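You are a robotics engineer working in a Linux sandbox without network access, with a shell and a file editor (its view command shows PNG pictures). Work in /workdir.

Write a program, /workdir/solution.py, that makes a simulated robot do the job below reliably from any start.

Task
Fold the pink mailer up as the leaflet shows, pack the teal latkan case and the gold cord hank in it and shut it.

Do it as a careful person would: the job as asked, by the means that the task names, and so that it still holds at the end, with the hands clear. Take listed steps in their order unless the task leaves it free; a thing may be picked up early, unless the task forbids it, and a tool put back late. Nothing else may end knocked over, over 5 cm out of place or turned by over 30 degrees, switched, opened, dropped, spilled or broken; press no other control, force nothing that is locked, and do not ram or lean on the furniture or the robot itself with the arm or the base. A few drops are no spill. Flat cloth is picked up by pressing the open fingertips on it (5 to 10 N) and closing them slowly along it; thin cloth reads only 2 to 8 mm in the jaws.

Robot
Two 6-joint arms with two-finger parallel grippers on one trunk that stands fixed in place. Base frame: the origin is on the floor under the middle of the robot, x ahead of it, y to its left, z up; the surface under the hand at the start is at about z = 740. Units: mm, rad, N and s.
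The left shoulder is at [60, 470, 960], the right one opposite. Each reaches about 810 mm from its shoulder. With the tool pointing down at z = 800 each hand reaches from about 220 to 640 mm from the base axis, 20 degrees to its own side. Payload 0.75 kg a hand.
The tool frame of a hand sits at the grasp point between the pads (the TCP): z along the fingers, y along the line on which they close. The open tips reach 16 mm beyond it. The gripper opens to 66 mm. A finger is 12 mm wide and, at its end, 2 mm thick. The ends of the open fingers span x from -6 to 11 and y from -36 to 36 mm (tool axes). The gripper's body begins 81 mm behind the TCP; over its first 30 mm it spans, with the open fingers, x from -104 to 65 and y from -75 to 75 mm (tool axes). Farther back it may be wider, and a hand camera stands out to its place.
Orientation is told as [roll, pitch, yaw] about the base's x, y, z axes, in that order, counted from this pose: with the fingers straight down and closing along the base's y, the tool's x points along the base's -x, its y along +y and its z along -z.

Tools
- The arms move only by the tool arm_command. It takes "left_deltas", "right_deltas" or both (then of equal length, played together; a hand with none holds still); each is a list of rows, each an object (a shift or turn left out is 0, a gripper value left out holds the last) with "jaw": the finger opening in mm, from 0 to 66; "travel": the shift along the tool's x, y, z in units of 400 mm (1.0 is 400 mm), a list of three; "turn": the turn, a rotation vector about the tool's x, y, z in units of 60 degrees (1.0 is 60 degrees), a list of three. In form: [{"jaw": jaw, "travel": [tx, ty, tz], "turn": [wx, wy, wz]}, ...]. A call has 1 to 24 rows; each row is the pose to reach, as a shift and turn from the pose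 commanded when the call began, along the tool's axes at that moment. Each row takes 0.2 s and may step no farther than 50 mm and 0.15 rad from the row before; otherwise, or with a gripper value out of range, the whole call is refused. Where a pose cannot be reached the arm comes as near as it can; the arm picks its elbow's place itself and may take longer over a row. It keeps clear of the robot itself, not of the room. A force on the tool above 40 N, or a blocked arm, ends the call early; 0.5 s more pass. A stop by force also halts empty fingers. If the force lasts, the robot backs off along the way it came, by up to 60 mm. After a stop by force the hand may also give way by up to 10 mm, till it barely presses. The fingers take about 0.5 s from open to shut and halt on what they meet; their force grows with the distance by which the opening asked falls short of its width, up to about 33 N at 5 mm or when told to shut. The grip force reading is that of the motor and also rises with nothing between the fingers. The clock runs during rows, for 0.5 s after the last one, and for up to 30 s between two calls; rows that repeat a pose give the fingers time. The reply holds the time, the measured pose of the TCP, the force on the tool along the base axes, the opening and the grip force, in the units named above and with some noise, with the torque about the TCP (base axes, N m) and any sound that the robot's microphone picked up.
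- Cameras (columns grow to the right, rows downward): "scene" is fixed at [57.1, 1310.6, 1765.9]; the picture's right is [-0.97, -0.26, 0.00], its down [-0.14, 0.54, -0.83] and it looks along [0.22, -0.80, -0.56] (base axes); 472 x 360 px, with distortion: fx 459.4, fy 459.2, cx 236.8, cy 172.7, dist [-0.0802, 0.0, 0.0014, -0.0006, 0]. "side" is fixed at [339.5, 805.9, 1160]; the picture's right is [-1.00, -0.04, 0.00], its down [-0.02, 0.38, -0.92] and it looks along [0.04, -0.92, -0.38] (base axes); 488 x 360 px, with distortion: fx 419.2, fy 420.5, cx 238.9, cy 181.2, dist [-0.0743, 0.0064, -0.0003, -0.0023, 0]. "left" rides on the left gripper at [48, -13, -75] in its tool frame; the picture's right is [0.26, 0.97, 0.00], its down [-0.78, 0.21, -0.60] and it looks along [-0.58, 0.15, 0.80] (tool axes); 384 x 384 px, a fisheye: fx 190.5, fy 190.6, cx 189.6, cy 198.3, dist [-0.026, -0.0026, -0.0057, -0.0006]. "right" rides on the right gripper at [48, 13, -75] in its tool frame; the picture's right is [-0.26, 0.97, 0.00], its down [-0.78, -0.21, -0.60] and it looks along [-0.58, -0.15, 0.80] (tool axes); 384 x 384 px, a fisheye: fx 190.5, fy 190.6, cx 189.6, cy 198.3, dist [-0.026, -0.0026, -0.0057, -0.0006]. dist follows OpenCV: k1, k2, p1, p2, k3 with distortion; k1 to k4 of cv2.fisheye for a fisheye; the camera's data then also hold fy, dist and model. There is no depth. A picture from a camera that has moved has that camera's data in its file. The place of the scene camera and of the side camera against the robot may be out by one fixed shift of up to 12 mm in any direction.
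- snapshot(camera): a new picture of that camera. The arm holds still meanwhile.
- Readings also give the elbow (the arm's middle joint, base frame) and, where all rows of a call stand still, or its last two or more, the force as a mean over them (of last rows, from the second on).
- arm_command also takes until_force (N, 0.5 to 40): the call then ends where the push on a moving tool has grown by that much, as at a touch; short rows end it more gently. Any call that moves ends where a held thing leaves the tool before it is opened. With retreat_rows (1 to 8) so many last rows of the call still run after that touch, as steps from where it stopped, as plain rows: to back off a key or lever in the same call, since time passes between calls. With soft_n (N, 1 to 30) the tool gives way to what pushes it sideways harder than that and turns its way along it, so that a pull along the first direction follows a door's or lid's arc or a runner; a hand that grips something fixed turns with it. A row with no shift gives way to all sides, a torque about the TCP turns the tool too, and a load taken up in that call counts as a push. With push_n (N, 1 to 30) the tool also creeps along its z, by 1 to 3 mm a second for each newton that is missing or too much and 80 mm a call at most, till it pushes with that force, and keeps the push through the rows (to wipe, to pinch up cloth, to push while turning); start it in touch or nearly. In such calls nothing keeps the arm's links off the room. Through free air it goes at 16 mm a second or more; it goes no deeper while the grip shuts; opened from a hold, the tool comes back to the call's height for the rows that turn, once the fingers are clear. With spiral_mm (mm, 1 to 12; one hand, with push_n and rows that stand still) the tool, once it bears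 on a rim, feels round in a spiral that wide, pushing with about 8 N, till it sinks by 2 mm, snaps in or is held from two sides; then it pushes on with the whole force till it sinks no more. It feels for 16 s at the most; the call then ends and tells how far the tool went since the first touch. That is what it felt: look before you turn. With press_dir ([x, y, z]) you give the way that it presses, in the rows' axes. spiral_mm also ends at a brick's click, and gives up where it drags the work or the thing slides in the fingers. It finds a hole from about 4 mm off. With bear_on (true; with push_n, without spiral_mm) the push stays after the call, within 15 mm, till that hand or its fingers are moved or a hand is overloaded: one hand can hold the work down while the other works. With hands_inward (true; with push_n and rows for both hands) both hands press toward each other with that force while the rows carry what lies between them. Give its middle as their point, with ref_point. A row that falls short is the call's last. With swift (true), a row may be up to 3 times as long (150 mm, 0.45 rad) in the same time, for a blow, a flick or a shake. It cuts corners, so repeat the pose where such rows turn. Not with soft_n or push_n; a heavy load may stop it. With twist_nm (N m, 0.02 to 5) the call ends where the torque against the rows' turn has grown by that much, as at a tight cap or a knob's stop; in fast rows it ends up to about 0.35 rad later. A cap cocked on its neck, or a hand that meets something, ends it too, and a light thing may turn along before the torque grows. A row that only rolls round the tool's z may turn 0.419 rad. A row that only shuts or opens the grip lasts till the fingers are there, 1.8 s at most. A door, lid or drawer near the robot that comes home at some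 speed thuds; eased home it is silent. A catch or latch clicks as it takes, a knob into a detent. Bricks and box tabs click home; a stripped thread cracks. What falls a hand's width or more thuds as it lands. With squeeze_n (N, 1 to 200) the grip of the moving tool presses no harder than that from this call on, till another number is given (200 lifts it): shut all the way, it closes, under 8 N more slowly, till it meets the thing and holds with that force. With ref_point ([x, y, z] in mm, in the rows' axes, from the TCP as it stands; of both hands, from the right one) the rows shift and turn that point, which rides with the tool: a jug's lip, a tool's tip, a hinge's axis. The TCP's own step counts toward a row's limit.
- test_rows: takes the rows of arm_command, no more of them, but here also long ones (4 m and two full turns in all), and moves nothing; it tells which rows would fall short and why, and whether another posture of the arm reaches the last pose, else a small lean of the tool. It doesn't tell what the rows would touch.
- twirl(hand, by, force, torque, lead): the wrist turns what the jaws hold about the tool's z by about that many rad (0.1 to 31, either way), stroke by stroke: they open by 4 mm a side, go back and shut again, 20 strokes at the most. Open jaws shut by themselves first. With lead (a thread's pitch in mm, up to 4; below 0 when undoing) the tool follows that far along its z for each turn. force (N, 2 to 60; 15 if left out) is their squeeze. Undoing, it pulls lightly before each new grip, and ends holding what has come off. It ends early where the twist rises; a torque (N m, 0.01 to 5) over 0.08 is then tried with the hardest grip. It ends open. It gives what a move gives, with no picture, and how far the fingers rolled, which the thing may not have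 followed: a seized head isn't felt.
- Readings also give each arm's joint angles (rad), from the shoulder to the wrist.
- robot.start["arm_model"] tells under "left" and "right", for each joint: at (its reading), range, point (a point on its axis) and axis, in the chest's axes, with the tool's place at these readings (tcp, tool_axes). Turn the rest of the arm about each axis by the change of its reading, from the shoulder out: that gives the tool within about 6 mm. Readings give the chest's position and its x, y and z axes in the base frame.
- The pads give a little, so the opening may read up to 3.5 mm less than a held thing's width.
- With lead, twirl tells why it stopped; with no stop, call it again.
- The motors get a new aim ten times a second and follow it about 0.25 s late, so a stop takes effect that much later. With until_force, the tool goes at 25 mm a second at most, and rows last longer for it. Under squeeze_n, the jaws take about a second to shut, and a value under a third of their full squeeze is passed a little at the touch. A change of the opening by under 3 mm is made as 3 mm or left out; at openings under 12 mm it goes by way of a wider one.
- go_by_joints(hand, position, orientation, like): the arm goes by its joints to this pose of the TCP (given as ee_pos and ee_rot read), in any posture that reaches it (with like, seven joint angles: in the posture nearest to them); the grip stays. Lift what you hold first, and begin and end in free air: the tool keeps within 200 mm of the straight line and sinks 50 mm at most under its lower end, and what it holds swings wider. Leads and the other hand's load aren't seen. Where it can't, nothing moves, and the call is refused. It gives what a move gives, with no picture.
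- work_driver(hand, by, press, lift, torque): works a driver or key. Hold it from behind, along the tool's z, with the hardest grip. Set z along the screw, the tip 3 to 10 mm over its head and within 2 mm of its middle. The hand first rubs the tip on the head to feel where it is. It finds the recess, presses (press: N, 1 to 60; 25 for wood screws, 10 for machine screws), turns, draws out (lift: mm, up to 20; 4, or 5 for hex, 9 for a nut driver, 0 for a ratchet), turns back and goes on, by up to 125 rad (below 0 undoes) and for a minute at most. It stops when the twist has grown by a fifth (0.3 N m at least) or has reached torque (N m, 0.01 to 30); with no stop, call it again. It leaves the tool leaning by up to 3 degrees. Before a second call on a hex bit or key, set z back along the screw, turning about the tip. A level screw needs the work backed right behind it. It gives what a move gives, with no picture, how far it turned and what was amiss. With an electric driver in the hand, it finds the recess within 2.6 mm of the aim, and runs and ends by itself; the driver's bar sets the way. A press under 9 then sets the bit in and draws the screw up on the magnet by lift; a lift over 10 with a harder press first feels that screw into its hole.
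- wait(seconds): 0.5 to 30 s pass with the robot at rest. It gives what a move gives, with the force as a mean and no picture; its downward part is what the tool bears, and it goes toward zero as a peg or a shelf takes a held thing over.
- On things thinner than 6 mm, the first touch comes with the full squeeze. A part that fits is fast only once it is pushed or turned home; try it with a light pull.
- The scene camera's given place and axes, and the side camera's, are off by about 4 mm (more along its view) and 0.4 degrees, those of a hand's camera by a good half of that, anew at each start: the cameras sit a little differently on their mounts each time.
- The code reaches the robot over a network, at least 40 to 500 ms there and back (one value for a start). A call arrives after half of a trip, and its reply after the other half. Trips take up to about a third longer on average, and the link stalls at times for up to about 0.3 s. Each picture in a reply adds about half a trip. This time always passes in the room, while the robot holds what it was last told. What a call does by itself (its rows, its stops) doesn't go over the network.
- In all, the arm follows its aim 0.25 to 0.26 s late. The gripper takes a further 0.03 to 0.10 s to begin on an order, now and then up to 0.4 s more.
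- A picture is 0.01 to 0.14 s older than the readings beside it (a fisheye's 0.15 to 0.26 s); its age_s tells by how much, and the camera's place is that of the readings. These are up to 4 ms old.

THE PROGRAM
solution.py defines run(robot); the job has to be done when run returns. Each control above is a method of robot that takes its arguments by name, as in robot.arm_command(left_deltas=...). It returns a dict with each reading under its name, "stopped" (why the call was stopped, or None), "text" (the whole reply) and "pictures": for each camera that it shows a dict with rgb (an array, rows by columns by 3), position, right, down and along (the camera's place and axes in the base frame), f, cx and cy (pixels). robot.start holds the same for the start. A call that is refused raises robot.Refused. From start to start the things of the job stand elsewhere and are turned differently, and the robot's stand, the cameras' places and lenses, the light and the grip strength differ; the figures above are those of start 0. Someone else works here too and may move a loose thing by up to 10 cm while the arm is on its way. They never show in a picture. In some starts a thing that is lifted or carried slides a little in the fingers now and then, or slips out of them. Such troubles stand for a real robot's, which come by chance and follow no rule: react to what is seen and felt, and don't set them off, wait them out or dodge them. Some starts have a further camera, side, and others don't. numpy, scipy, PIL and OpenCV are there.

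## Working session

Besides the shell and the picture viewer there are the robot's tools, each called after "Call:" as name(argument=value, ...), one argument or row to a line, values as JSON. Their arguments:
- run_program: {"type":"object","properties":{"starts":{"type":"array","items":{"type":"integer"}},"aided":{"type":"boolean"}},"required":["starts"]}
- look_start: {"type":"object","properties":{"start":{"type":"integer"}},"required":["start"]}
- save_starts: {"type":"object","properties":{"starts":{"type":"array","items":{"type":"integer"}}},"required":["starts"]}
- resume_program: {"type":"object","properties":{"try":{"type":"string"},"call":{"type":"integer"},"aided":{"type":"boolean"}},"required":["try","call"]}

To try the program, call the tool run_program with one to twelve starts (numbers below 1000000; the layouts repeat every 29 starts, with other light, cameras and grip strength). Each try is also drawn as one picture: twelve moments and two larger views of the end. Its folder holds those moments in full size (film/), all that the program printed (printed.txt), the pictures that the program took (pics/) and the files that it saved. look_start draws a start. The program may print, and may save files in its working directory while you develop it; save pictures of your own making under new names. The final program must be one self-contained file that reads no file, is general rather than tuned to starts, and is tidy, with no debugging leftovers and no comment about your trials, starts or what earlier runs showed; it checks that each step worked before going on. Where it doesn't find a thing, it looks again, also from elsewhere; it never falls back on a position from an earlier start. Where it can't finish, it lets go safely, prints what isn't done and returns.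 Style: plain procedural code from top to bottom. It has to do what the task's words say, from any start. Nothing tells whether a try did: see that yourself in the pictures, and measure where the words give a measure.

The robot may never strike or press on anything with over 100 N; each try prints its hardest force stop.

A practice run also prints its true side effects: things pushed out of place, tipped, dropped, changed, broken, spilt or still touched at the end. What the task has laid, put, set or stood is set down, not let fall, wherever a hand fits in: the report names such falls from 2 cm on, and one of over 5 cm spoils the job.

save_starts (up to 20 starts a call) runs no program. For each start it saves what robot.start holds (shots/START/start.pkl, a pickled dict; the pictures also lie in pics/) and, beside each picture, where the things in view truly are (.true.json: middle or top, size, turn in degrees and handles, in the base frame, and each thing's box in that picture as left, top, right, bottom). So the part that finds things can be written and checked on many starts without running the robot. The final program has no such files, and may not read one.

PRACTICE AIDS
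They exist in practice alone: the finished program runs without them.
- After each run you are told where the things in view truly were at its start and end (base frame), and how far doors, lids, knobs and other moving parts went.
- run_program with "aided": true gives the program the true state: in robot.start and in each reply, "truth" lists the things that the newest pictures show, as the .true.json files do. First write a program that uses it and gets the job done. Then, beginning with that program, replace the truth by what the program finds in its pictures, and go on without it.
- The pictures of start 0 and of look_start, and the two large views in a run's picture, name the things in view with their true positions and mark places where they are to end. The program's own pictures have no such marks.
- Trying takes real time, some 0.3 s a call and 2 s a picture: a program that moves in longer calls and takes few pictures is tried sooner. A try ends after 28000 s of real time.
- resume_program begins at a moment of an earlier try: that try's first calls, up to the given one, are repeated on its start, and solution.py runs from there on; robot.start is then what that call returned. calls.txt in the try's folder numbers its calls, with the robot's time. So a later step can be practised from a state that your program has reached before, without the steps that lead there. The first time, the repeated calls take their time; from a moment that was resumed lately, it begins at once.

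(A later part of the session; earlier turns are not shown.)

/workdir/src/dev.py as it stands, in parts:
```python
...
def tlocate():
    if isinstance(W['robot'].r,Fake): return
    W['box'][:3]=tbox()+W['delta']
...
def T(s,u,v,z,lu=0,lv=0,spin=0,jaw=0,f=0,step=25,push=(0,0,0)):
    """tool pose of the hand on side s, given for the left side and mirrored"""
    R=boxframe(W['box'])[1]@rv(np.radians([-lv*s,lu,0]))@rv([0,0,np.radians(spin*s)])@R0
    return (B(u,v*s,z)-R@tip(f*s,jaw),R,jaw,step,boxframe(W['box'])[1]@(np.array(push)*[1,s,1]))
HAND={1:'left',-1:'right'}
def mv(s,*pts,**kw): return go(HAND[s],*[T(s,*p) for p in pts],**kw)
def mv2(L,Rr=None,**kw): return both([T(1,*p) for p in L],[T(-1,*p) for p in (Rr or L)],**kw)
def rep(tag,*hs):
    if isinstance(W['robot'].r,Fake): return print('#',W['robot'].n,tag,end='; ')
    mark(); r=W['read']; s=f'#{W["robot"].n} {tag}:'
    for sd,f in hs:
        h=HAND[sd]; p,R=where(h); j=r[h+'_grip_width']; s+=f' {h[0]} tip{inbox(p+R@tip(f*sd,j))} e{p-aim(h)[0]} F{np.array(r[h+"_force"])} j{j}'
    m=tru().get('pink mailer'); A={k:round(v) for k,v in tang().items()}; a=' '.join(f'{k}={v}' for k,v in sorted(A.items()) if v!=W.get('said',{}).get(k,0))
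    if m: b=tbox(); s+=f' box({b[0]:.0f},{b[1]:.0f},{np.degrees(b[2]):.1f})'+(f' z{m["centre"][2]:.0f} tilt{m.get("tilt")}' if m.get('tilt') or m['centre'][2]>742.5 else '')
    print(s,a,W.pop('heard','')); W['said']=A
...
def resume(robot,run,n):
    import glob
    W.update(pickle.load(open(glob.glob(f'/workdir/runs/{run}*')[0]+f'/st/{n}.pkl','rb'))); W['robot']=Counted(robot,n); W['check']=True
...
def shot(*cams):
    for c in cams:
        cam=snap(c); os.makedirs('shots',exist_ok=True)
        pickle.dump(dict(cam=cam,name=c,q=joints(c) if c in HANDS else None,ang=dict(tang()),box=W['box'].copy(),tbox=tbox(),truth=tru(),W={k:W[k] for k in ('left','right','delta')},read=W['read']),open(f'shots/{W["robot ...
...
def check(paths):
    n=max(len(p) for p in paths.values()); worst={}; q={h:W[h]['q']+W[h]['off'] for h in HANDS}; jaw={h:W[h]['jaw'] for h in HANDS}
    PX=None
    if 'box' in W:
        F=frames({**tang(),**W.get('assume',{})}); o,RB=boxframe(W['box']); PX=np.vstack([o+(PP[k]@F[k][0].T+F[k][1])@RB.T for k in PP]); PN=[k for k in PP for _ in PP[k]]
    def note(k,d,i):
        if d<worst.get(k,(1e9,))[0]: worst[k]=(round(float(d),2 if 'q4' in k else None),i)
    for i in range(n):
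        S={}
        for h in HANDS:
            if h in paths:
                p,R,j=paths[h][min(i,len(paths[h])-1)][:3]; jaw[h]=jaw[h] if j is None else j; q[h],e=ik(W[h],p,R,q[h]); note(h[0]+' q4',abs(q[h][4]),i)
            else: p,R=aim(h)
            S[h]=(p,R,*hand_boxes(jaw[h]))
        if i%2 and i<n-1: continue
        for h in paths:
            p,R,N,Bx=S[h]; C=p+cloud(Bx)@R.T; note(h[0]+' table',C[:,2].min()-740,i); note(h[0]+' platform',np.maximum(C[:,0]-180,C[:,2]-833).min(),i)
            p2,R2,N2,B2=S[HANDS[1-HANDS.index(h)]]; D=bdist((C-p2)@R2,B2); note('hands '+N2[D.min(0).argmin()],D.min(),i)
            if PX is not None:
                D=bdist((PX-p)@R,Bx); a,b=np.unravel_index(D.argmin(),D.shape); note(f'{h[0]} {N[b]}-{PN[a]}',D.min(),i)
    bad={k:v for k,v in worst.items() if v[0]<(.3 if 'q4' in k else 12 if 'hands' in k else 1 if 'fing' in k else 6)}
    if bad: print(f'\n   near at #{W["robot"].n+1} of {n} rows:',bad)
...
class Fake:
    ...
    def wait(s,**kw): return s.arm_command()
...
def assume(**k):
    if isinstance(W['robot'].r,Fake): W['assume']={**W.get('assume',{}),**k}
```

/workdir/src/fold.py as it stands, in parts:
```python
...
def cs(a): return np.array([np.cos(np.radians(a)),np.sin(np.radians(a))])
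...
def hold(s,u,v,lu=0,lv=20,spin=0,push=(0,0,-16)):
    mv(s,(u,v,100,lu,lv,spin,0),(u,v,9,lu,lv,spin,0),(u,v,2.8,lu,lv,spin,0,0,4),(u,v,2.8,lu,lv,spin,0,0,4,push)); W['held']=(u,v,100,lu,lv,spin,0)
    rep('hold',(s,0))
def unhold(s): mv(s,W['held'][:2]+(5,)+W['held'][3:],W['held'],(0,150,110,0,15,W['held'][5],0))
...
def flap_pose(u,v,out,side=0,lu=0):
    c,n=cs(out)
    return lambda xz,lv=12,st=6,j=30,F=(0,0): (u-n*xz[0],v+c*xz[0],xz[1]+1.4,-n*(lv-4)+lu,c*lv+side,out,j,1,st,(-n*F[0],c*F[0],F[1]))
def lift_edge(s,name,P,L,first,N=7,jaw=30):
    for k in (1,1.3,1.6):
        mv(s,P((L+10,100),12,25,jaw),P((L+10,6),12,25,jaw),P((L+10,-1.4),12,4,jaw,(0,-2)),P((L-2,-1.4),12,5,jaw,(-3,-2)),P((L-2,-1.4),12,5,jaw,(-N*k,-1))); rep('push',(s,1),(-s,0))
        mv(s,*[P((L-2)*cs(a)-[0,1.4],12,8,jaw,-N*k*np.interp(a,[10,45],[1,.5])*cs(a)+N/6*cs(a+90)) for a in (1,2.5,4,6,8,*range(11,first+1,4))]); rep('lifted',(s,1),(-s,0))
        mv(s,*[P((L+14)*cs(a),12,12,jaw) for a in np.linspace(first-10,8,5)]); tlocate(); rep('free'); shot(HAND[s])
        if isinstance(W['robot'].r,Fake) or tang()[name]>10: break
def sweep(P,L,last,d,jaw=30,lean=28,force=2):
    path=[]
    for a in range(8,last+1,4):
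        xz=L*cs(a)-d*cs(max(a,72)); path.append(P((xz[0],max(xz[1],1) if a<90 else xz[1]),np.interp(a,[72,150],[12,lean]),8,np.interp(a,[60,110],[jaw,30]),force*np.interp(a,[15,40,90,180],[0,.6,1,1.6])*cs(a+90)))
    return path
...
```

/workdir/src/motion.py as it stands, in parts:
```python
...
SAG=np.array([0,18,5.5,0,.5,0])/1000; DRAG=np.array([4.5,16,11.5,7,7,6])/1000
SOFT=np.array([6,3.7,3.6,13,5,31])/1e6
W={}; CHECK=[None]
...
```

```bash
cd /workdir && cat src/fold.py && cat solution.py && cat src/kin.py
```

```text
from dev import *
def cs(a): return np.array([np.cos(np.radians(a)),np.sin(np.radians(a))])
def drag(goal,u=0,v=110,lv=15,spin=0,lu=0):
    mv2([(u,v,100,lu,lv,spin,0),(u,v,7,lu,lv,spin,0),(u,v,-.5,lu,lv,spin,0,0,4)])
    b0=W['box'].copy(); L=[];Rr=[]
    for t in np.linspace(0,1,12)[1:]:
        W['box'][:3]=b0[:3]+t*(np.array(goal)-b0[:3]); L.append(T(1,u,v,-.5,lu,lv,spin,0,0,15)); Rr.append(T(-1,u,v,-.5,lu,lv,spin,0,0,15))
    both(L,Rr)
    mv2([(u,v,100,lu,lv,spin,0)]); tlocate(); rep('dragged')
def hold(s,u,v,lu=0,lv=20,spin=0,push=(0,0,-16)):
    mv(s,(u,v,100,lu,lv,spin,0),(u,v,9,lu,lv,spin,0),(u,v,2.8,lu,lv,spin,0,0,4),(u,v,2.8,lu,lv,spin,0,0,4,push)); W['held']=(u,v,100,lu,lv,spin,0)
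    rep('hold',(s,0))
def unhold(s): mv(s,W['held'][:2]+(5,)+W['held'][3:],W['held'],(0,150,110,0,15,W['held'][5],0))
def park(s,*spins): mv(s,*[(15,150,125,0,15,sp,0) for sp in spins or (0,)])
def flap_pose(u,v,out,side=0,lu=0):
    c,n=cs(out)
    return lambda xz,lv=12,st=6,j=30,F=(0,0): (u-n*xz[0],v+c*xz[0],xz[1]+1.4,-n*(lv-4)+lu,c*lv+side,out,j,1,st,(-n*F[0],c*F[0],F[1]))
def lift_edge(s,name,P,L,first,N=7,jaw=30):
    for k in (1,1.3,1.6):
        mv(s,P((L+10,100),12,25,jaw),P((L+10,6),12,25,jaw),P((L+10,-1.4),12,4,jaw,(0,-2)),P((L-2,-1.4),12,5,jaw,(-3,-2)),P((L-2,-1.4),12,5,jaw,(-N*k,-1))); rep('push',(s,1),(-s,0))
        mv(s,*[P((L-2)*cs(a)-[0,1.4],12,8,jaw,-N*k*np.interp(a,[10,45],[1,.5])*cs(a)+N/6*cs(a+90)) for a in (1,2.5,4,6,8,*range(11,first+1,4))]); rep('lifted',(s,1),(-s,0))
        mv(s,*[P((L+14)*cs(a),12,12,jaw) for a in np.linspace(first-10,8,5)]); tlocate(); rep('free'); shot(HAND[s])
        if isinstance(W['robot'].r,Fake) or tang()[name]>10: break
def sweep(P,L,last,d,jaw=30,lean=28,force=2):
    path=[]
    for a in range(8,last+1,4):
        xz=L*cs(a)-d*cs(max(a,72)); path.append(P((xz[0],max(xz[1],1) if a<90 else xz[1]),np.interp(a,[72,150],[12,lean]),8,np.interp(a,[60,110],[jaw,30]),force*np.interp(a,[15,40,90,180],[0,.6,1,1.6])*cs(a+90)))
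    return path
def overfold(s,P,L,last,dwell=0,jaw=30,lean=28):
    path=sweep(P,L,last,.28*L,jaw,lean)
    mv(s,*path[::2],path[-1]); rep('over',(s,1),(-s,0))
    if dwell: W['robot'].wait(seconds=dwell)
    mv(s,*[p[:8]+(14,) for p in path[:16:-4]],P((L+4)*cs(65),12,14),P((L*.6,100),12,25)); tlocate(); rep('free'); shot(HAND[s])
def crease(s,name,u,v,out,L,first,last,dwell=0):
    P=flap_pose(u,v,out); lift_edge(s,name,P,L,first); overfold(s,P,L,last,dwell)
def ear_grip(s,a,jaw,back=0,step=8,push=(0,0,0),tilt=12):
    """pose that grips the back ear while the back wall stands at a degrees"""
    RB=boxframe(W['box'])[1]; Q=rv([0,-np.radians(a),0])@rv([-s*np.radians(tilt),0,0])
    R=RB@Q@rv([0,np.radians(W['grip'][0]),0])@rv([0,0,W['grip'][1]*s])@R0
    return (B(56.5,s*90,1.4)+RB@Q@[38,0,32]+RB@[-.35*back,0,back],R,jaw,step,RB@push)
def raise_back(s,a0,a1,rel=38,spin=0):
    h=HAND[s]; W['grip']=(rel,np.radians(spin))
    go(h,ear_grip(s,a0,56,70,25),ear_grip(s,a0,56,0,15)); go(h,ear_grip(s,a0,0)); rep('gripped',(s,0))
    go(h,*[ear_grip(s,a,0) for a in np.linspace(a0,a1,12)]); rep('raised',(s,0),(-s,0))
def leave_back(s,a1,a0):
    h=HAND[s]
    if a0!=a1: go(h,*[ear_grip(s,a,0) for a in np.linspace(a1,a0,6)])
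    go(h,ear_grip(s,a0,56)); go(h,ear_grip(s,a0,56,70,25)); tlocate(); rep('left')
def front_ear(s,dwell=3):
    def P(a,r=33,z=44,j=56,st=9): return (-62+r*cs(a)[1],90+r*cs(a)[0],z,-8,10,90,j,-1,st)
    mv(s,P(-32,38,110,56,25),P(-32,38,44,56,20),*[P(a) for a in range(-15,46,15)]); rep('45',(s,-1),(-s,0))
    mv(s,*[P(a) for a in range(60,141,15)]); rep('pushed',(s,-1),(-s,0))
    mv(s,*[(-62+j/2*k,62,44,-8,10,90,j,-1,6) for j,k in ((44,.75),(32,.8),(20,.9),(10,1),(0,1),(0,1))]); rep('pinched',(s,0))
    W['robot'].wait(seconds=dwell)
    mv(s,(-62+15,62,44,-8,10,90,30,-1,6)); mv(s,*[P(a,st=14) for a in range(135,59,-25)],P(60,36,110,56,25)); tlocate(); rep('free'); shot(HAND[s])
def stand_side(s,u=0,lu=0,top=74,dwell=6):
    k='RL'[s>0]; P=flap_pose(u,160,0,0,lu/4); lift_edge(s,'inner'+k,P,63,60,8)
    path=sweep(P,63,76,24); mv(s,*path[::2],path[-1]); g=path[-1]; assume(**{'inner'+k:78})
    mv(s,*[g[:6]+(j,)+g[7:9] for j in (22,14,6,0,0,0)]); rep('gripped',(s,0))
    def G(a,jaw=0,out=0,F=1):
        t=a/top; lv=12-36*t; xz=69*cs(a+1)+(37+out)*cs(90-lv)
        return (u,93.3+xz[0],xz[1]+1.4,lu*min(1,.25+1.5*t),lv,0,jaw,0,8+out,(0,*(F*(2.5*cs(a+90)-4*t*cs(a)))))
    mv(s,*[G(a) for a in np.linspace(0,top,12)]); rep('raised',(s,0),(-s,0)); shot('side'); assume(**{'inner'+k:40,'outer'+k:40})
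    W['robot'].wait(seconds=dwell)
    mv(s,*[G(a,0,0,0) for a in np.linspace(top,42,5)],G(42,36,0,0),G(42,36,45,0)); tlocate(); rep('free'); shot(HAND[s])
def wall_pose(v,z,lv,jaw,F=(0,0),f=1,st=6): return (-30,93.3+v,z,np.interp(lv,[5,20],[-12,-8]),lv,0,jaw,f,st,(0,*F))
def roll_side(s,a0):
    P=wall_pose; C=69*cs(a0+1)+[0,1.4]
    mv(s,P(*C+[50,70],45,50,f=-1,st=25),P(*C+[40,36],45,50,f=-1,st=20),*[P(*C+40*cs(b),45,50,f=-1,st=8) for b in range(70,156,12)]); rep('straddle',(s,1))
    mv(s,*[P(*np.interp(a,[a0,90],[56,46])*cs(a)+2*cs(a-90),45,50,(-3*(a-a0)/(90-a0),0)) for a in np.linspace(a0,90,12)]); rep('upright',(s,1))
    mv(s,*[P(-1,z,lv,j,(-f,-F)) for z,lv,j,f,F in ((44,50,44,3,0),(40,54,34,3,0),(35,56,30,3,10))]); rep('touch',(s,1))
def press_top(s,dwell=10):
    P=wall_pose
    mv(s,*[P(-1,34,lv,j,(-6,-F)) for lv,j,F in ((53,26,20),(50,22,28),(45,19,30))]); rep('press',(s,1))
    mv(s,P(-1,34,40,16,(-6,-30))); W['robot'].wait(seconds=dwell); rep('pressed',(s,1))
    mv(s,*[P(-1,z,lv,j,(-2,-F)) for z,lv,j,F in ((36,40,28,10),(38,36,32,0),(39,28,28,0),(40,20,23,0),(40,14,19,0))]); rep('rolled',(s,1))
def click_side(s):
    P=wall_pose; n=W.get('clicks',0)
    mv(s,*[P(-2,40,14,j,f=0) for j in (10,0,0,0)]); rep('clamp',(s,0))
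    for lv,F in ((9,12),(4,18),(-2,20),(-9,22),(-16,22),(-22,22)):
        mv(s,P(-1,39,lv,0,(5*(lv<6),-F),0)); rep(f'lean{lv}',(s,0))
        if W.get('clicks',0)>n: break
    else: W['robot'].wait(seconds=8); rep('dwell',(s,0))
    return W.get('clicks',0)>n or isinstance(W['robot'].r,Fake)
def hold_wall(s,push=18):
    P=wall_pose
    mv(s,P(-2,42,0,0,f=0),P(-2,42,0,20,f=0),P(-2,42,0,20,f=0),P(-2,42,12,20,f=0)); mv(s,*[P(-2,42,12,j,f=0) for j in (10,0,0)],P(-2,41,8,0,(0,-push),0)); rep('holds wall',(s,0))
import sys; sys.path.insert(0,'/workdir/src')
from fold import *
def run(robot):
    resume(robot,'049',162); s=1; o=HAND[-s]
    def P(v,z,lv,jaw,F=(0,0),f=1,st=6): return (-32,)+wall_pose(v,z,lv,jaw,F,f,st)[1:]
    N=lambda z,j,F=0,st=15,lv=30,v=26:(8,-v,z,-8,lv,-179,j,-1,st,(0,0,-F))
    mv(-s,*[N(2.8,j,20,lv=29) for j in (36,40,40)]); rep('spread',(-s,1),(-s,-1))
    mv(s,P(10,46,44,36),P(32,72,50,36,st=12),P(10,90,55,0,st=12),P(-16,78,55,0,st=10),P(-16,68,55,0,st=3)); rep('touch',(s,1))
    for F in (12,24,34,40):
        mv(s,*[P(-16,66,55,0,(-F*.3,-F))]*7); rep('press',(s,1))
    W['robot'].wait(seconds=8); rep('dwell',(s,1))
    mv(s,*[P(-16,65,55,0,(-2,-5))]*3); rep('eased',(s,1))
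    for js in ((45,50,54),(58,61),(64,64)): mv(-s,*[N(2.8,j,20,lv=27) for j in js]); rep('spread',(-s,1),(-s,-1))
    assume(topL=58,innerL=122)
    for F in (22,34):
        mv(s,*[P(-16,65,55,0,(-F*.3,-F))]*7); rep('press',(s,1))
        if W.get('clicks',0): break
    else:
        for lv,j in ((24,64),(21,61),(18,61)):
            mv(-s,*[N(2.8,j,24,lv=lv)]*4); rep('rock',(-s,1))
            if W.get('clicks',0): break
    shot('side')
import numpy as np
from scipy.spatial.transform import Rotation as Rot
R0=np.diag([-1.,1,-1])
def rv(w): return Rot.from_rotvec(w).as_matrix()
def eul(e): return Rot.from_euler('xyz',e).as_matrix()@R0
def pose(r,h): return np.array(r[h+'_ee_pos']), eul(r[h+'_ee_rot'])
J6=[0,1,3,4,5,6]
def mkarm(start,h):
    m=start['arm_model'][h]; c=np.array([0,0,960.])
    ax=np.array(m['axis'])[J6]; ax/=np.linalg.norm(ax,axis=1,keepdims=True)
    return dict(at=np.array(m['at'])[J6],pt=np.array(m['point'])[J6]+c,ax=ax,tcp=np.array(m['tcp'])+c,R=Rot.from_matrix(np.array(m['tool_axes']).T).as_matrix(),rng=np.array(m['range'])[J6])
def fk(a,q,jac=False):
    R=np.eye(3); t=np.zeros(3); A=[];P=[]
    for j in range(6):
        A.append(R@a['ax'][j]); P.append(R@a['pt'][j]+t)
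        Q=rv(a['ax'][j]*(q[j]-a['at'][j])); t=t+R@(a['pt'][j]-Q@a['pt'][j]); R=R@Q
    p=R@a['tcp']+t
    if not jac: return p,R@a['R']
    A=np.array(A); return p,R@a['R'],np.vstack([np.cross(A,p-np.array(P)).T,A.T])
def ik(a,p,R,q):
    q=np.array(q,float)
    for i in range(50):
        p1,R1,J=fk(a,q,True); e=np.r_[(p-p1)/300,Rot.from_matrix(R@R1.T).as_rotvec()]; J[:3]/=300
        if np.abs(e).max()<1e-6: break
        d=np.linalg.solve(J.T@J+1e-5*np.eye(6),J.T@e); q+=d*min(1,0.3/np.abs(d).max())
    return q,np.abs(e).max()
```

```bash
cd /workdir
sed -i 's/SOFT=np.array(\[6,3.7,3.6,13,5,31\])/SOFT=np.array([5.9,4.9,3.0,15,6.2,40])/' src/motion.py
cat runs/029*/solution.py; cat dry.py; cat show.py; cat film.py; cat runs/029*/printed.txt | cut -c1-260 | head -30
cat > solution.py <<'E'
import sys; sys.path.insert(0,'/workdir/src')
from fold import *
def run(robot):
    resume(robot,'027',120); s=1; u=0
    hold(-1,12,34,0,18,0,(0,-3,-20))
    k='RL'[s>0]; P=flap_pose(u,160,0,0,0); lift_edge(s,'inner'+k,P,63,60,8)
    path=sweep(P,63,76,24); mv(s,*path[::2],path[-1]); assume(innerL=80)
    Q=lambda v,z,lv,j,F=0,st=6,Fv=0:(u,v,z,0,lv,0,j,-1,st,(0,Fv,-F))
    mv(s,Q(146,25,8,24),Q(146,8,6,22),Q(146,2.8,5,22,0,3),Q(146,2.8,5,22,15)); rep('planted',(s,-1),(s,1))
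    unhold(-s)
    mv(s,*[Q(146,2.8,5,j,28) for j in (22,22,18,15,15)]); rep('closed',(s,-1),(s,1)); shot('left')
    for lv,j in ((-2,12),(-9,12),(-16,9),(-23,6),(-30,3)):
        mv(s,*[Q(146,2.8,lv,j,28)]*4); rep(f'lean{lv}',(s,-1),(s,1)); assume(innerL=60,topL=30-lv)
    robot.wait(seconds=15); W['robot'].wait(seconds=5); rep('dwell',(s,-1),(s,1)); shot('side')
    mv(s,Q(146,2.8,-15,6,10),Q(146,2.8,-5,25,0),Q(146,30,-5,30,0)); rep('open',(s,-1))
E
sed -i 's/robot.wait(seconds=15); W\[.robot.\].wait(seconds=5)/W["robot"].wait(seconds=20)/' solution.py; python3 dry.py | grep -E "near|Error"
```

```text
import sys; sys.path.insert(0,'/workdir/src')
from fold import *
def run(robot):
    resume(robot,'027',120)
    park(1); hold(-1,12,34,0,18,0,(0,-3,-20)); stand_side(1); unhold(-1)
    if tang()['outerL']<20 and not isinstance(robot,Fake): return
    park(-1,0,-90,-179); mv(1,(-15,150,150,0,5,0,0),(-15,50,130,0,0,0,0))
    hold(1,-20,52,0,0,0,(0,0,-14)); mv(1,(-20,52,2.8,-17,2,0,0,0,4,(-2,0,-14))); raise_back(-1,30,92,52,-179); assume(back=88); shot('side')
    go('right',ear_grip(-1,92,0,0,8,(0,0,-8))); mv(1,(-18,52,8,-17,2,0,0),(-18,52,130,-17,2,0,0),(-25,190,135,-10,15,0,0)); rep('off',(-1,0))
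    roll_side(1,40)
import sys,os; sys.path.insert(0,'/workdir'); sys.path.insert(0,'/workdir/src')
os.makedirs('/tmp/dry',exist_ok=True); os.chdir('/tmp/dry')
import dev,solution
solution.run(dev.Fake(None))
import sys,glob
from util import *
run=glob.glob(f'/workdir/runs/{sys.argv[1]}*')[0]; fs=sorted(glob.glob(run+'/pics/*.png'))
sel=sys.argv[2]; k=float(sys.argv[3]) if len(sys.argv)>3 else 1.25
if ':' in sel: a,b=sel.split(':'); fs=fs[int(a) if a else None:int(b) if b else None]
else: fs=[f for n in sel.split(',') for f in fs if os.path.basename(f).startswith(n.zfill(3)+'_') or os.path.basename(f)==n+'.png']
ims=[]
for f in fs:
    im=np.array(Image.open(f).convert('RGB')); im=(255*(im/255.)**.8).astype(np.uint8)
    x=max(0,(im.shape[1]-384)//2); c=np.zeros((384,384,3),np.uint8); im=im[:384,x:x+384]; c[:im.shape[0],:im.shape[1]]=im; c=up(c,k)
    cv2.putText(c,os.path.basename(f)[:-4],(3,14),0,.5,(255,255,0),1); ims.append(c)
n=min(len(ims),int(1950/(384*k))); ims+=[ims[0]*0]*(-len(ims)%n)
save('/workdir/v/m.png',np.vstack([np.hstack(ims[i:i+n]) for i in range(0,len(ims),n)]))
import sys,glob
from util import *
run=glob.glob(f'/workdir/runs/{sys.argv[1]}*')[0]; fs=sorted(glob.glob(run+'/film/*.png')); ims=[]
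sel=[int(x) for x in sys.argv[2].split(',')] if len(sys.argv)>2 else range(len(fs))
for i in sel:
    f=fs[i]; im=np.array(Image.open(f).convert('RGB')); h,w=im.shape[:2]; im=up(im[int(h*.25):int(h*.72),int(w*.3):int(w*.72)],480/(w*.42)); im=(255*(im/255.)**.8).astype(np.uint8)
    cv2.putText(im,os.path.basename(f)[:-4],(3,14),0,.5,(255,255,0),1); ims.append(im)
n=min(4,len(ims)); ims+=[ims[0]*0]*(-len(ims)%n)
save('/workdir/v/m.png',np.vstack([np.hstack(ims[i:i+n]) for i in range(0,len(ims),n)]))
#122 hold: r tip[  9.9 -32.8   2.5] e[-2.1  1.3 -0.3] F[ 2.3  2.8 24.2] j0.0 box(370,0,-3.1)  
#123 push: l tip[  1.9 223.6   1. ] e[2.1 1.6 1.2] F[-3.2 14.1 -1.3] j31.8 r tip[ 10.  -33.6   2.2] e[-2.   0.6 -0.6] F[ 0.1 -1.5 26.9] j0.0 box(370,0,-3.1)  
#124 lifted: l tip[  1.3 194.1  53.9] e[1.3 2.2 1.6] F[-1.9  6.1  3.4] j30.6 r tip[ 10.  -33.6   2.2] e[-2.   0.6 -0.6] F[ 2.2  3.2 25.6] j0.0 box(370,0,-3.1) innerL=52 topL=9 
#125 free: box(370,0,-3.1) innerL=19 topL=-1 
#128 gripped: l tip[ -0.5 168.1  37.2] e[-0.5 -1.3 -2.1] F[ 5.7 -6.3 -1.1] j1.8 box(370,0,-3.1) innerL=56 outerL=8 topL=11 
#129 raised: l tip[-2.6 96.1 92.9] e[-2.5  0.1 -9. ] F[-2.6  7.2 -4.6] j1.8 r tip[  8.3 -32.6   3.2] e[-2.9  1.6  0.5] F[ 1.5  1.4 24.3] j0.0 box(368,0,-1.9) innerL=30 outerL=79 topL=5 
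#132 free: box(368,0,-1.9) outerL=44 topL=4 
#138 hold: l tip[-21.5  52.5   2.7] e[-1.6  0.5 -0.1] F[-1.4  0.4 24. ] j0.0 box(368,-0,-2.1) fearR=99 outerL=43 

   near at #139 of 3 rows: {'l fing-front': (0, 2)}
#141 gripped: r tip[ 72.3 -94.6  29.1] e[ 2.5 -0.5 -1.9] F[-3.3 -0.5  5. ] j1.8 box(368,-3,-2.8) back=27 bearR=79 

   near at #142 of 12 rows: {'hands rail': (10, 11), 'r fing-fearR': (0, 11)}
#142 raised: r tip[ 39.  -95.4  30.5] e[ 2.4 -1.3  3.6] F[3.3 0.6 4.8] j1.8 l tip[-22.9  52.5   5.5] e[-2.8  0.6  2.7] F[ 0.3  0.1 14.7] j0.0 box(366,-4,-3.7) back=86 front=79 

   near at #144 of 2 rows: {'hands rail': (10, 0), 'r fing-fearR': (-1, 0)}

   near at #145 of 14 rows: {'hands rail': (11, 0), 'l fing-front': (0, 0)}
#145 off: r tip[ 39.3 -95.8  29.9] e[ 2.7 -1.6  2.9] F[ 4.1  1.4 16.4] j1.8 box(366,-4,-4.0) fearR=100 lid=-1 
#147 straddle: l tip[-22.4 143.   32.3] e[ 1.5 -1.9  3.3] F[-4.7  4.9  7.3] j50.1 box(366,-4,-4.0) outerL=80 

   near at #149 of 13 rows: {'l fing-innerL': (-5, 12)}
#149 upright: l tip[-27.3  94.1  49.1] e[ 0.7 -1.2  1.8] F[-3.3  6.5  3.9] j50.1 r tip[ 39.  -95.9  30.2] e[ 2.4 -1.8  3.3] F[ 5.2 -0.9 16.1] j1.8 box(365,-4,-3.0) back=85 bearL=105 innerL=53 outerL=91 topL=13 

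   near at #151 of 8 rows: {'l q4': (0.25, 3)}
#151 half: l tip[-28.3  91.9  41.7] e[-0.4 -2.8  2.4] F[-2.2  4.1  3.3] j47.1 r tip[ 39.2 -95.8  30.4] e[ 2.6 -1.7  3.4] F[ 2.5  0.5 15.6] j1.8 box(364,-4,-2.9) bearL=110 innerL=99 outerL=92 topL=16 
#152 down: l tip[-26.3  90.4  36.2] e[ 1.3 -4.6  7.9] F[-1.9  5.7  8.7] j20.7 r tip[ 39.  -95.9  30.2] e[ 2.4 -1.8  3.3] F[ 2.4 -0.9 18.2] j1.8 box(364,-5,-3.1) bearL=91 fearL=90 innerL=126 outerL=90 topL=31 
#154 pinch: l tip[-26.7  91.2  32.2] e[ 0.9 -5.8  3.9] F[ 2.6 -8.8 -0.2] j9.0 r tip[ 37.9 -94.9  30.2] e[ 1.3 -0.8  3.3] F[ 2.2  0.9 16.7] j1.8 box(363,-4,-3.1) bearL=90 fearR=99 front=80 innerL=123 topL=54 
   near at #129 of 7 rows: {'l fing-innerL': (-4, 6)}
   near at #131 of 5 rows: {'l fing-innerL': (-8, 0)}
   near at #132 of 5 rows: {'l fing-innerL': (-7, 2)}
   near at #133 of 5 rows: {'l fing-innerL': (-8, 4)}
   near at #134 of 5 rows: {'l fing-innerL': (-8, 0)}
   near at #135 of 5 rows: {'l fing-innerL': (-9, 0)}
   near at #138 of 12 rows: {'l fing-innerL': (-7, 6)}
```

Call:
resume_program(
  try="027_start18",
  call=120,
  aided=true,
)

```text
start 18: the program crashed; ended at 544 s after 18 calls; force stops 1, the hardest at 51 N; side effects: order box left side is still touched; order box left roll is still touched; order box left inner is still touched; picture: runs/051_start18/film.png
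truly, at the start (base frame, mm): pink mailer middle [314.0, 49.0, 741.0], turned -91.0 degrees; teal latkan case middle [396.0, 345.0, 749.0], turned 25.0 degrees; pink mailer inside top [318.0, 49.0, 743.0], turned -91.0 degrees; gold cord hank middle [410.0, -287.0, 748.0], turned -156.0 degrees; pink mailer left back ear middle [404.0, 162.0, 741.0], turned to 0.0 degrees (shut 90.0, open 0.0); pink mailer left outer wall middle [317.0, 174.0, 741.0], turned to -0.0 degrees (shut 90.0, open 0.0); pink mailer left wall top middle [318.0, 209.0, 741.0], turned to 0.0 degrees (shut 90.0, open 0.0); pink mailer left inner wall middle [319.0, 243.0, 741.0], turned to 0.0 degrees (shut 90.0, open 0.0); pink mailer left lid wing middle [492.0, 150.0, 741.0], turned to 0.0 degrees (shut 90.0, open 0.0); pink mailer back wall middle [402.0, 47.0, 741.0], turned to -0.0 degrees (shut 90.0, open 0.0); pink mailer left front ear middle [231.0, 166.0, 741.0], turned to -0.0 degrees (shut 90.0, open 0.0); pink mailer lid middle [489.0, 45.0, 741.0], turned to -0.0 degrees (shut 90.0, open 0.0); pink mailer right outer wall middle [311.0, -76.0, 741.0], turned to -0.0 degrees (shut 90.0, open 0.0); pink mailer right wall top middle [310.0, -111.0, 741.0], turned to 0.0 degrees (shut 90.0, open 0.0); pink mailer right front ear middle [225.0, -64.0, 741.0], turned to -0.0 degrees (shut 90.0, open 0.0); pink mailer right inner wall middle [309.0, -145.0, 741.0], turned to 0.0 degrees (shut 90.0, open 0.0)
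truly, at the end (base frame, mm): pink mailer middle [366.0, -3.0, 742.0], turned -94.0 degrees; teal latkan case middle [396.0, 345.0, 749.0], turned 25.0 degrees; pink mailer inside top [370.0, -3.0, 743.0], turned -94.0 degrees; gold cord hank middle [410.0, -287.0, 748.0], turned -156.0 degrees; pink mailer left wall top middle [377.0, 155.0, 745.0], turned to 67.4 degrees (shut 90.0, open 0.0); pink mailer left inner wall middle [376.0, 140.0, 774.0], turned to 53.7 degrees (shut 90.0, open 0.0); pink mailer left outer wall middle [374.0, 122.0, 741.0], turned to -0.0 degrees (shut 90.0, open 0.0); pink mailer left front ear middle [333.0, 85.0, 776.0], turned to 100.2 degrees (shut 90.0, open 0.0); pink mailer left back ear middle [442.0, 81.0, 778.0], turned to 91.6 degrees (shut 90.0, open 0.0); pink mailer right front ear middle [321.0, -86.0, 776.0], turned to 98.3 degrees (shut 90.0, open 0.0); pink mailer right wall top middle [354.0, -162.0, 742.0], turned to 0.1 degrees (shut 90.0, open 0.0); pink mailer right back ear middle [429.0, -100.0, 778.0], turned to 83.2 degrees (shut 90.0, open 0.0); pink mailer right outer wall middle [357.0, -127.0, 742.0], turned to 0.0 degrees (shut 90.0, open 0.0); pink mailer right inner wall middle [352.0, -196.0, 742.0], turned to 0.0 degrees (shut 90.0, open 0.0); pink mailer left lid wing middle [532.0, 91.0, 800.0], turned to 0.0 degrees (shut 90.0, open 0.0); pink mailer front wall middle [303.0, 2.0, 772.0], turned to 78.4 degrees (shut 90.0, open 0.0)
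truly, parts that move: pink mailer left back ear turns from 90 (shut) to 0 (open) degrees: 0 at the start, 0 to 172 on the way, 91.6 at the end; pink mailer left outer wall turns from 90 (shut) to 0 (open) degrees: -0 at the start, -0.1 to 9.2 on the way, -0 at the end; pink mailer left wall top turns from 90 (shut) to 0 (open) degrees: 0 at the start, -0.5 to 78.2 on the way, 67.4 at the end; pink mailer left inner wall turns from 90 (shut) to 0 (open) degrees: 0 at the start, 0 to 67.7 on the way, 53.7 at the end; pink mailer left lid wing turns from 90 (shut) to 0 (open) degrees: 0 at the start, 0 to 0 on the way, 0 at the end; pink mailer back wall turns from 90 (shut) to 0 (open) degrees: -0 at the start, -0 to 79.1 on the way, 30.2 at the end; pink mailer left front ear turns from 90 (shut) to 0 (open) degrees: -0 at the start, -17.6 to 172 on the way, 100.2 at the end; pink mailer lid turns from 90 (shut) to 0 (open) degrees: -0 at the start, -0.3 to -0 on the way, -0.3 at the end
#131 of 5 rows: {'l fing-innerL': (-7, 2)}
#131 lean-2: l tip[  1.8 147.5   2.8] e[2.  3.4 0.1] F[-5.3  8.  31.8] j16.2 l tip[  1.7 163.7   3.5] e[2.  3.4 0.1] F[-5.3  8.  31.8] j16.2 box(370,1,-3.0) innerL=64 topL=31 

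   near at #132 of 5 rows: {'l fing-innerL': (-5, 2)}
#132 lean-9: l tip[  1.9 147.4   3. ] e[2.  2.7 0.5] F[-3.1  6.4 31.6] j15.0 l tip[  1.8 162.2   5.4] e[2.  2.7 0.5] F[-3.1  6.4 31.6] j15.0 box(370,1,-3.0) innerL=54 topL=49 

   near at #133 of 5 rows: {'l fing-innerL': (-6, 4)}
#133 lean-16: l tip[  2.3 147.4   2.9] e[2.3 3.  0.7] F[-3.6  6.5 31.7] j12.9 l tip[  2.2 159.8   6.6] e[2.3 3.  0.7] F[-3.6  6.5 31.7] j12.9 box(370,1,-3.0) innerL=47 topL=72 
#134 lean-23: l tip[  2.5 151.2   3.8] e[2.7 4.7 0.9] F[-3.5  9.1 33.2] j5.4 l tip[  2.4 156.2   6. ] e[2.7 4.7 0.9] F[-3.5  9.1 33.2] j5.4 box(367,-4,-4.0) innerL=46 topL=70 

   near at #135 of 5 rows: {'l fing-innerL': (-8, 4)}
#135 lean-30: l tip[  3.  152.    3.7] e[3.3 6.3 1.1] F[-1.9  9.  33.3] j4.5 l tip[  3.  155.9   6. ] e[3.3 6.3 1.1] F[-1.9  9.  33.3] j4.5 box(367,-4,-4.0) innerL=51 topL=78 
#136 dwell: l tip[  3.2 151.6   3.5] e[3.5 5.8 1. ] F[-1.1  6.8 37.2] j4.8 l tip[  3.2 155.7   6. ] e[3.5 5.8 1. ] F[-1.1  6.8 37.2] j4.8 box(367,-4,-4.0) innerL=50 

   near at #138 of 12 rows: {'l eye-fearL': (2, 0), 'l fing-innerL': (-5, 4)}
STOPPED stopped in row 1 (left hand): the force on the tool passed its limit a
Traceback (most recent call last):
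  File "solution.py", line 15, in run
    mv(s,Q(146,2.8,-15,6,10),Q(146,2.8,-5,25,0),Q(146,30,-5,30,0)); rep('open',(s,-1))
    ~~^^^^^^^^^^^^^^^^^^^^^^^^^^^^^^^^^^^^^^^^^^^^^^^^^^^^^^^^^^^^
  File "/workdir/src/dev.py", line 32, in mv
    def mv(s,*pts,**kw): return go(HAND[s],*[T(s,*p) for p in pts],**kw)
                                ~~^^^^^^^^^^^^^^^^^^^^^^^^^^^^^^^^^^^^^^
  File "/workdir/src/motion.py", line 69, in go
    def go(h,*pts,step=25,**kw): return play({h:route(h,pts,step)},**kw)
                                        ~~~~^^^^^^^^^^^^^^^^^^^^^^^^^^^^
  File "/workdir/src/motion.py", line 57, in play
    raise Stopped(r['stopped'])
motion.Stopped: stopped in row 1 (left hand): the force on the tool passed its limit at 51 N (the readings are from after the stop); the commanded pose is now the measured one
```

```bash
cd /workdir
cat runs/051*/printed.txt | grep -v near | cut -c1-250 | head -12; cat runs/051*/calls.txt | tail -20 | cut -c1-100
cat > solution.py <<'E'
import sys; sys.path.insert(0,'/workdir/src')
from fold import *
def run(robot):
    resume(robot,'051',129); s=1; u=0
    Q=lambda v,z,lv,j,F=0,st=6,Fv=0:(u,v,z,0,lv,0,j,-1,st,(0,Fv,-F))
    mv(s,*[Q(146,2.8,5,j,20) for j in (22,22,18,15,15)]); rep('closed',(s,-1),(s,1))
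    for v,lv,j in ((146,-2,12),(146,-9,12),(147,-16,9),(151,-22,0),(153,-28,0),(153,-34,0)):
        mv(s,*[Q(v,2.8,lv,j,20)]*4); rep(f'lean{lv}',(s,-1),(s,1)); assume(innerL=60,topL=30-lv)
    W['robot'].wait(seconds=20); rep('dwell',(s,-1),(s,1))
    mv(s,Q(153,2.8,-34,0,5)); mv(s,Q(152,2.8,-28,6,0),Q(148,6,-15,20,0),Q(146,30,-10,34,0)); rep('open',(s,-1))
E
python3 dry.py | grep -E "near|Error" | grep -v "{'l fing-innerL': [^}]*)}$"
```

```text
#121 hold: r tip[ 10.2 -33.8   2.5] e[-1.8  0.4 -0.2] F[ 0.  -2.4 32.5] j0.0 box(370,0,-2.9)  
#122 push: l tip[  0.7 224.5   1. ] e[1.  2.4 1.2] F[-4.7 15.9 -0.7] j32.1 r tip[ 10.4 -33.7   2.4] e[-1.6  0.4 -0.4] F[-1.7 -4.8 35.6] j0.0 box(370,0,-2.9)  
#123 lifted: l tip[  0.6 194.   54.3] e[0.8 2.2 2. ] F[-3.3  8.4  4. ] j30.6 r tip[ 10.6 -33.7   3. ] e[-1.5  0.4  0.2] F[ 0.  -1.  33.2] j0.0 box(370,0,-3.1) innerL=54 topL=7 
#124 free: box(370,0,-3.1) fearR=99 innerL=19 topL=0 
#127 planted: l tip[  1.9 147.1   2.6] e[ 1.8  1.5 -0.2] F[ 5.9 -2.1 15. ] j23.1 l tip[  1.7 170.1   0.7] e[ 1.8  1.5 -0.2] F[ 5.9 -2.1 15. ] j23.1 box(370,0,-3.1) innerL=62 topL=13 

#129 closed: l tip[  1.5 147.8   2.2] e[ 1.6  3.  -0.6] F[-3.   8.5 31.5] j17.7 l tip[  1.4 165.5   0.8] e[ 1.6  3.  -0.6] F[-3.   8.5 31.5] j17.7 box(370,1,-3.0) fearR=98 innerL=68 

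#131 lean-2: l tip[  1.8 147.5   2.8] e[2.  3.4 0.1] F[-5.3  8.  31.8] j16.2 l tip[  1.7 163.7   3.5] e[2.  3.4 0.1] F[-5.3  8.  31.8] j16.2 box(370,1,-3.0) innerL=64 topL=31 

#132 lean-9: l tip[  1.9 147.4   3. ] e[2.  2.7 0.5] F[-3.1  6.4 31.6] j15.0 l tip[  1.8 162.2   5.4] e[2.  2.7 0.5] F[-3.1  6.4 31.6] j15.0 box(370,1,-3.0) innerL=54 topL=49 

119 480.3 s snapshot
120 480.9 s snapshot
121 485.1 s arm_command
122 488.8 s arm_command
123 493.4 s arm_command
124 496.4 s arm_command
125 496.8 s snapshot
126 501.6 s arm_command
127 504.9 s arm_command
128 508.5 s arm_command
129 510.9 s arm_command
130 511.4 s snapshot
131 513.5 s arm_command
132 515.4 s arm_command
133 517.4 s arm_command
134 519.4 s arm_command
135 521.4 s arm_command
136 542.3 s wait
137 542.7 s snapshot
138 544.1 s arm_command
   near at #138 of 3 rows: {'l eye-fearL': (-5, 0)}
   near at #139 of 10 rows: {'l eye-fearL': (-1, 0), 'l fing-innerL': (-5, 4)}
```

```bash
cd /workdir
sed -i 's/(151,-22,0),(153,-28,0),(153,-34,0)/(151,-21,0),(153,-26,0),(153,-31,0)/; s/Q(153,2.8,-34,0,5)/Q(153,2.8,-31,0,5)/' solution.py
```

```text
(no output)
```

Call:
resume_program(
  try="051_start18",
  call=129,
  aided=true,
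)

```text
start 18: the program ran to its end; ended at 550 s after 10 calls; force stops 0; side effects: none; picture: runs/052_start18/film.png
truly, at the start (base frame, mm): pink mailer middle [314.0, 49.0, 741.0], turned -91.0 degrees; teal latkan case middle [396.0, 345.0, 749.0], turned 25.0 degrees; pink mailer inside top [318.0, 49.0, 743.0], turned -91.0 degrees; gold cord hank middle [410.0, -287.0, 748.0], turned -156.0 degrees; pink mailer left back ear middle [404.0, 162.0, 741.0], turned to 0.0 degrees (shut 90.0, open 0.0); pink mailer left outer wall middle [317.0, 174.0, 741.0], turned to -0.0 degrees (shut 90.0, open 0.0); pink mailer left wall top middle [318.0, 209.0, 741.0], turned to 0.0 degrees (shut 90.0, open 0.0); pink mailer left inner wall middle [319.0, 243.0, 741.0], turned to 0.0 degrees (shut 90.0, open 0.0); pink mailer left lid wing middle [492.0, 150.0, 741.0], turned to 0.0 degrees (shut 90.0, open 0.0); pink mailer back wall middle [402.0, 47.0, 741.0], turned to -0.0 degrees (shut 90.0, open 0.0); pink mailer left front ear middle [231.0, 166.0, 741.0], turned to -0.0 degrees (shut 90.0, open 0.0); pink mailer lid middle [489.0, 45.0, 741.0], turned to -0.0 degrees (shut 90.0, open 0.0); pink mailer right outer wall middle [311.0, -76.0, 741.0], turned to -0.0 degrees (shut 90.0, open 0.0); pink mailer right wall top middle [310.0, -111.0, 741.0], turned to 0.0 degrees (shut 90.0, open 0.0); pink mailer right front ear middle [225.0, -64.0, 741.0], turned to -0.0 degrees (shut 90.0, open 0.0); pink mailer right inner wall middle [309.0, -145.0, 741.0], turned to 0.0 degrees (shut 90.0, open 0.0)
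truly, at the end (base frame, mm): pink mailer middle [369.0, -12.0, 742.0], turned -92.0 degrees; teal latkan case middle [396.0, 345.0, 749.0], turned 25.0 degrees; pink mailer inside top [373.0, -12.0, 743.0], turned -92.0 degrees; gold cord hank middle [410.0, -287.0, 748.0], turned -156.0 degrees; pink mailer left inner wall middle [375.0, 152.0, 777.0], turned to 37.9 degrees (shut 90.0, open 0.0); pink mailer left wall top middle [375.0, 147.0, 744.0], turned to 46.3 degrees (shut 90.0, open 0.0); pink mailer left outer wall middle [374.0, 113.0, 742.0], turned to -0.0 degrees (shut 90.0, open 0.0); pink mailer left front ear middle [334.0, 75.0, 776.0], turned to 100.1 degrees (shut 90.0, open 0.0); pink mailer left back ear middle [442.0, 74.0, 778.0], turned to 91.6 degrees (shut 90.0, open 0.0); pink mailer right front ear middle [327.0, -96.0, 776.0], turned to 98.3 degrees (shut 90.0, open 0.0); pink mailer right wall top middle [362.0, -172.0, 742.0], turned to 0.1 degrees (shut 90.0, open 0.0); pink mailer right back ear middle [435.0, -108.0, 778.0], turned to 83.2 degrees (shut 90.0, open 0.0); pink mailer right outer wall middle [363.0, -137.0, 742.0], turned to 0.0 degrees (shut 90.0, open 0.0); pink mailer right inner wall middle [361.0, -206.0, 742.0], turned to 0.0 degrees (shut 90.0, open 0.0); pink mailer left lid wing middle [532.0, 87.0, 800.0], turned to 0.0 degrees (shut 90.0, open 0.0); pink mailer right lid wing middle [523.0, -124.0, 800.0], turned to 0.0 degrees (shut 90.0, open 0.0)
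truly, parts that move: pink mailer left back ear turns from 90 (shut) to 0 (open) degrees: 0 at the start, 0 to 91.6 on the way, 91.6 at the end; pink mailer left outer wall turns from 90 (shut) to 0 (open) degrees: -0 at the start, -0.1 to 9.2 on the way, -0 at the end; pink mailer left wall top turns from 90 (shut) to 0 (open) degrees: 0 at the start, -0.5 to 82.6 on the way, 46.3 at the end; pink mailer left inner wall turns from 90 (shut) to 0 (open) degrees: 0 at the start, 0 to 68.1 on the way, 37.9 at the end; pink mailer left lid wing turns from 90 (shut) to 0 (open) degrees: 0 at the start, 0 to 0 on the way, 0 at the end; pink mailer back wall turns from 90 (shut) to 0 (open) degrees: -0 at the start, -0 to 30.3 on the way, 30.2 at the end; pink mailer left front ear turns from 90 (shut) to 0 (open) degrees: -0 at the start, -0 to 100.4 on the way, 100.1 at the end; pink mailer lid turns from 90 (shut) to 0 (open) degrees: -0 at the start, -0 to -0 on the way, -0 at the end

   near at #130 of 6 rows: {'l fing-innerL': (-3, 5)}
#130 closed: l tip[  1.7 148.1   2.6] e[ 1.8  3.4 -0.3] F[-4.6  8.9 26.9] j18.0 l tip[  1.6 166.    1.1] e[ 1.8  3.4 -0.3] F[-4.6  8.9 26.9] j18.0 box(369,1,-3.0) fearR=98 innerL=68 topL=11 

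   near at #131 of 5 rows: {'l fing-innerL': (-6, 0)}
#131 lean-2: l tip[  1.7 147.6   3. ] e[1.7 3.5 0.3] F[-4.2  7.2 24.2] j16.2 l tip[  1.7 163.7   3.6] e[1.7 3.5 0.3] F[-4.2  7.2 24.2] j16.2 box(369,1,-3.0) innerL=66 topL=29 

   near at #132 of 5 rows: {'l fing-innerL': (-6, 2)}
#132 lean-9: l tip[  2.3 147.9   3.4] e[2.4 3.1 0.9] F[-3.3  7.5 25.3] j15.0 l tip[  2.3 162.7   5.9] e[2.4 3.1 0.9] F[-3.3  7.5 25.3] j15.0 box(369,1,-3.0) innerL=54 topL=49 

   near at #133 of 5 rows: {'l fing-innerL': (-5, 2)}
#133 lean-16: l tip[  2.5 150.6   3.4] e[2.6 4.5 0.9] F[-3.   7.3 25.2] j11.4 l tip[  2.4 161.5   6.6] e[2.6 4.5 0.9] F[-3.   7.3 25.2] j11.4 box(369,1,-3.0) innerL=50 topL=61 

   near at #134 of 4 rows: {'l fing-innerL': (-5, 0)}
#134 lean-21: l tip[  2.5 153.7   4.5] e[2.7 4.1 2.3] F[-3.   8.2 26.3] j3.6 l tip[  2.5 157.    5.9] e[2.7 4.1 2.3] F[-3.   8.2 26.3] j3.6 box(370,-3,-3.0) innerL=53 topL=66 

   near at #135 of 4 rows: {'l fing-innerL': (-1, 3)}
#135 lean-26: l tip[  2.9 153.3   4.8] e[2.9 1.7 2.7] F[-2.4  6.  26.5] j3.6 l tip[  2.9 156.5   6.4] e[2.9 1.7 2.7] F[-2.4  6.  26.5] j3.6 box(370,-3,-3.0) innerL=52 topL=72 

   near at #136 of 4 rows: {'l eye-fearL': (-1, 3)}
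#136 lean-31: l tip[  3.8 152.9   5.1] e[3.7 1.2 3.3] F[-2.6  5.4 26.3] j3.6 l tip[  3.8 156.    7. ] e[3.7 1.2 3.3] F[-2.6  5.4 26.3] j3.6 box(370,-3,-3.0) topL=77 
#137 dwell: l tip[  3.8 152.6   5.4] e[3.6 0.9 3.5] F[-0.2  2.6 29.7] j3.6 l tip[  3.7 155.7   7.3] e[3.6 0.9 3.5] F[-0.2  2.6 29.7] j3.6 box(370,-3,-3.0) innerL=50 topL=79 

   near at #138 of 3 rows: {'l eye-fearL': (-1, 2)}

   near at #139 of 9 rows: {'l fing-innerL': (-7, 4)}
#139 open: l tip[ -2.4 148.6  23.6] e[-2.   2.6 -6.4] F[ 4.3 -4.  -2.1] j33.9 box(369,-12,-2.0) innerL=38 topL=46
```

```bash
cd /workdir
python3 - <<'E'
import re
p='/workdir/src/dev.py'; s=open(p).read()
s=s.replace("def mv(s,*pts,**kw): return go(HAND[s],*[T(s,*p) for p in pts],**kw)","def mv(s,*pts,**kw): return go(HAND[s],*[T(s,*p) for p in pts],**kw) if s else mv2(pts,**kw)")
s=s.replace("bad={k:v for k,v in worst.items() if v[0]<(.3 if 'q4' in k else 12 if 'hands' in k else 1 if 'fing' in k else 6)}","bad={k:v for k,v in worst.items() if v[0]<(.3 if 'q4' in k else 12 if 'hands' in k else -20 if 'fing-inner' in k else 1 if 'fing' in k else 6)}")
open(p,'w').write(s)
E
cat > solution.py <<'E'
import sys; sys.path.insert(0,'/workdir/src')
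from fold import *
def run(robot):
    resume(robot,'027',120); u=6; LR=((1,1),(-1,1))
    P=flap_pose(u,160,0,0,0); L=63; N=8; jaw=30
    mv(0,P((L+10,100),12,25,jaw),P((L+10,6),12,25,jaw),P((L+10,-1.4),12,4,jaw,(0,-2)),P((L-2,-1.4),12,5,jaw,(-3,-2)),P((L-2,-1.4),12,5,jaw,(-N,-1))); rep('push',*LR)
    mv(0,*[P((L-2)*cs(a)-[0,1.4],12,8,jaw,-N*np.interp(a,[10,45],[1,.5])*cs(a)+N/6*cs(a+90)) for a in (1,2.5,4,6,8,*range(11,61,4))]); rep('lifted',*LR)
    mv(0,*[P((L+14)*cs(a),12,12,jaw) for a in np.linspace(50,8,5)]); tlocate(); rep('free')
    path=sweep(P,63,76,24); mv(0,*path[::2],path[-1]); assume(innerL=80,innerR=80)
    Q=lambda v,z,lv,j,F=0,H=0,st=6:(u,v,z,0,lv,0,j,-1,st,(0,-H,-F))
    mv(0,Q(142,25,8,28),Q(142,8,6,27),Q(142,2.8,4,27,0,0,3),Q(142,2.8,4,27,14)); rep('planted',*LR)
    for lv,j,H in ((4,20,5),(-3,19,7),(-10,18,10),(-17,15,14),(-23,12,18)):
        mv(0,*[Q(142,2.8,lv,j,15,H)]*4); rep(f'lean{lv}',*LR); assume(innerL=60,topL=30-lv,innerR=60,topR=30-lv)
    W['robot'].wait(seconds=20); rep('dwell',*LR); shot('side')
    mv(0,Q(142,2.8,-23,12,4,0)); mv(0,Q(142,4,-15,24),Q(142,30,-10,34)); rep('open',*LR)
E
python3 dry.py | grep -E "near|Error"
```

```text
(no output)
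```

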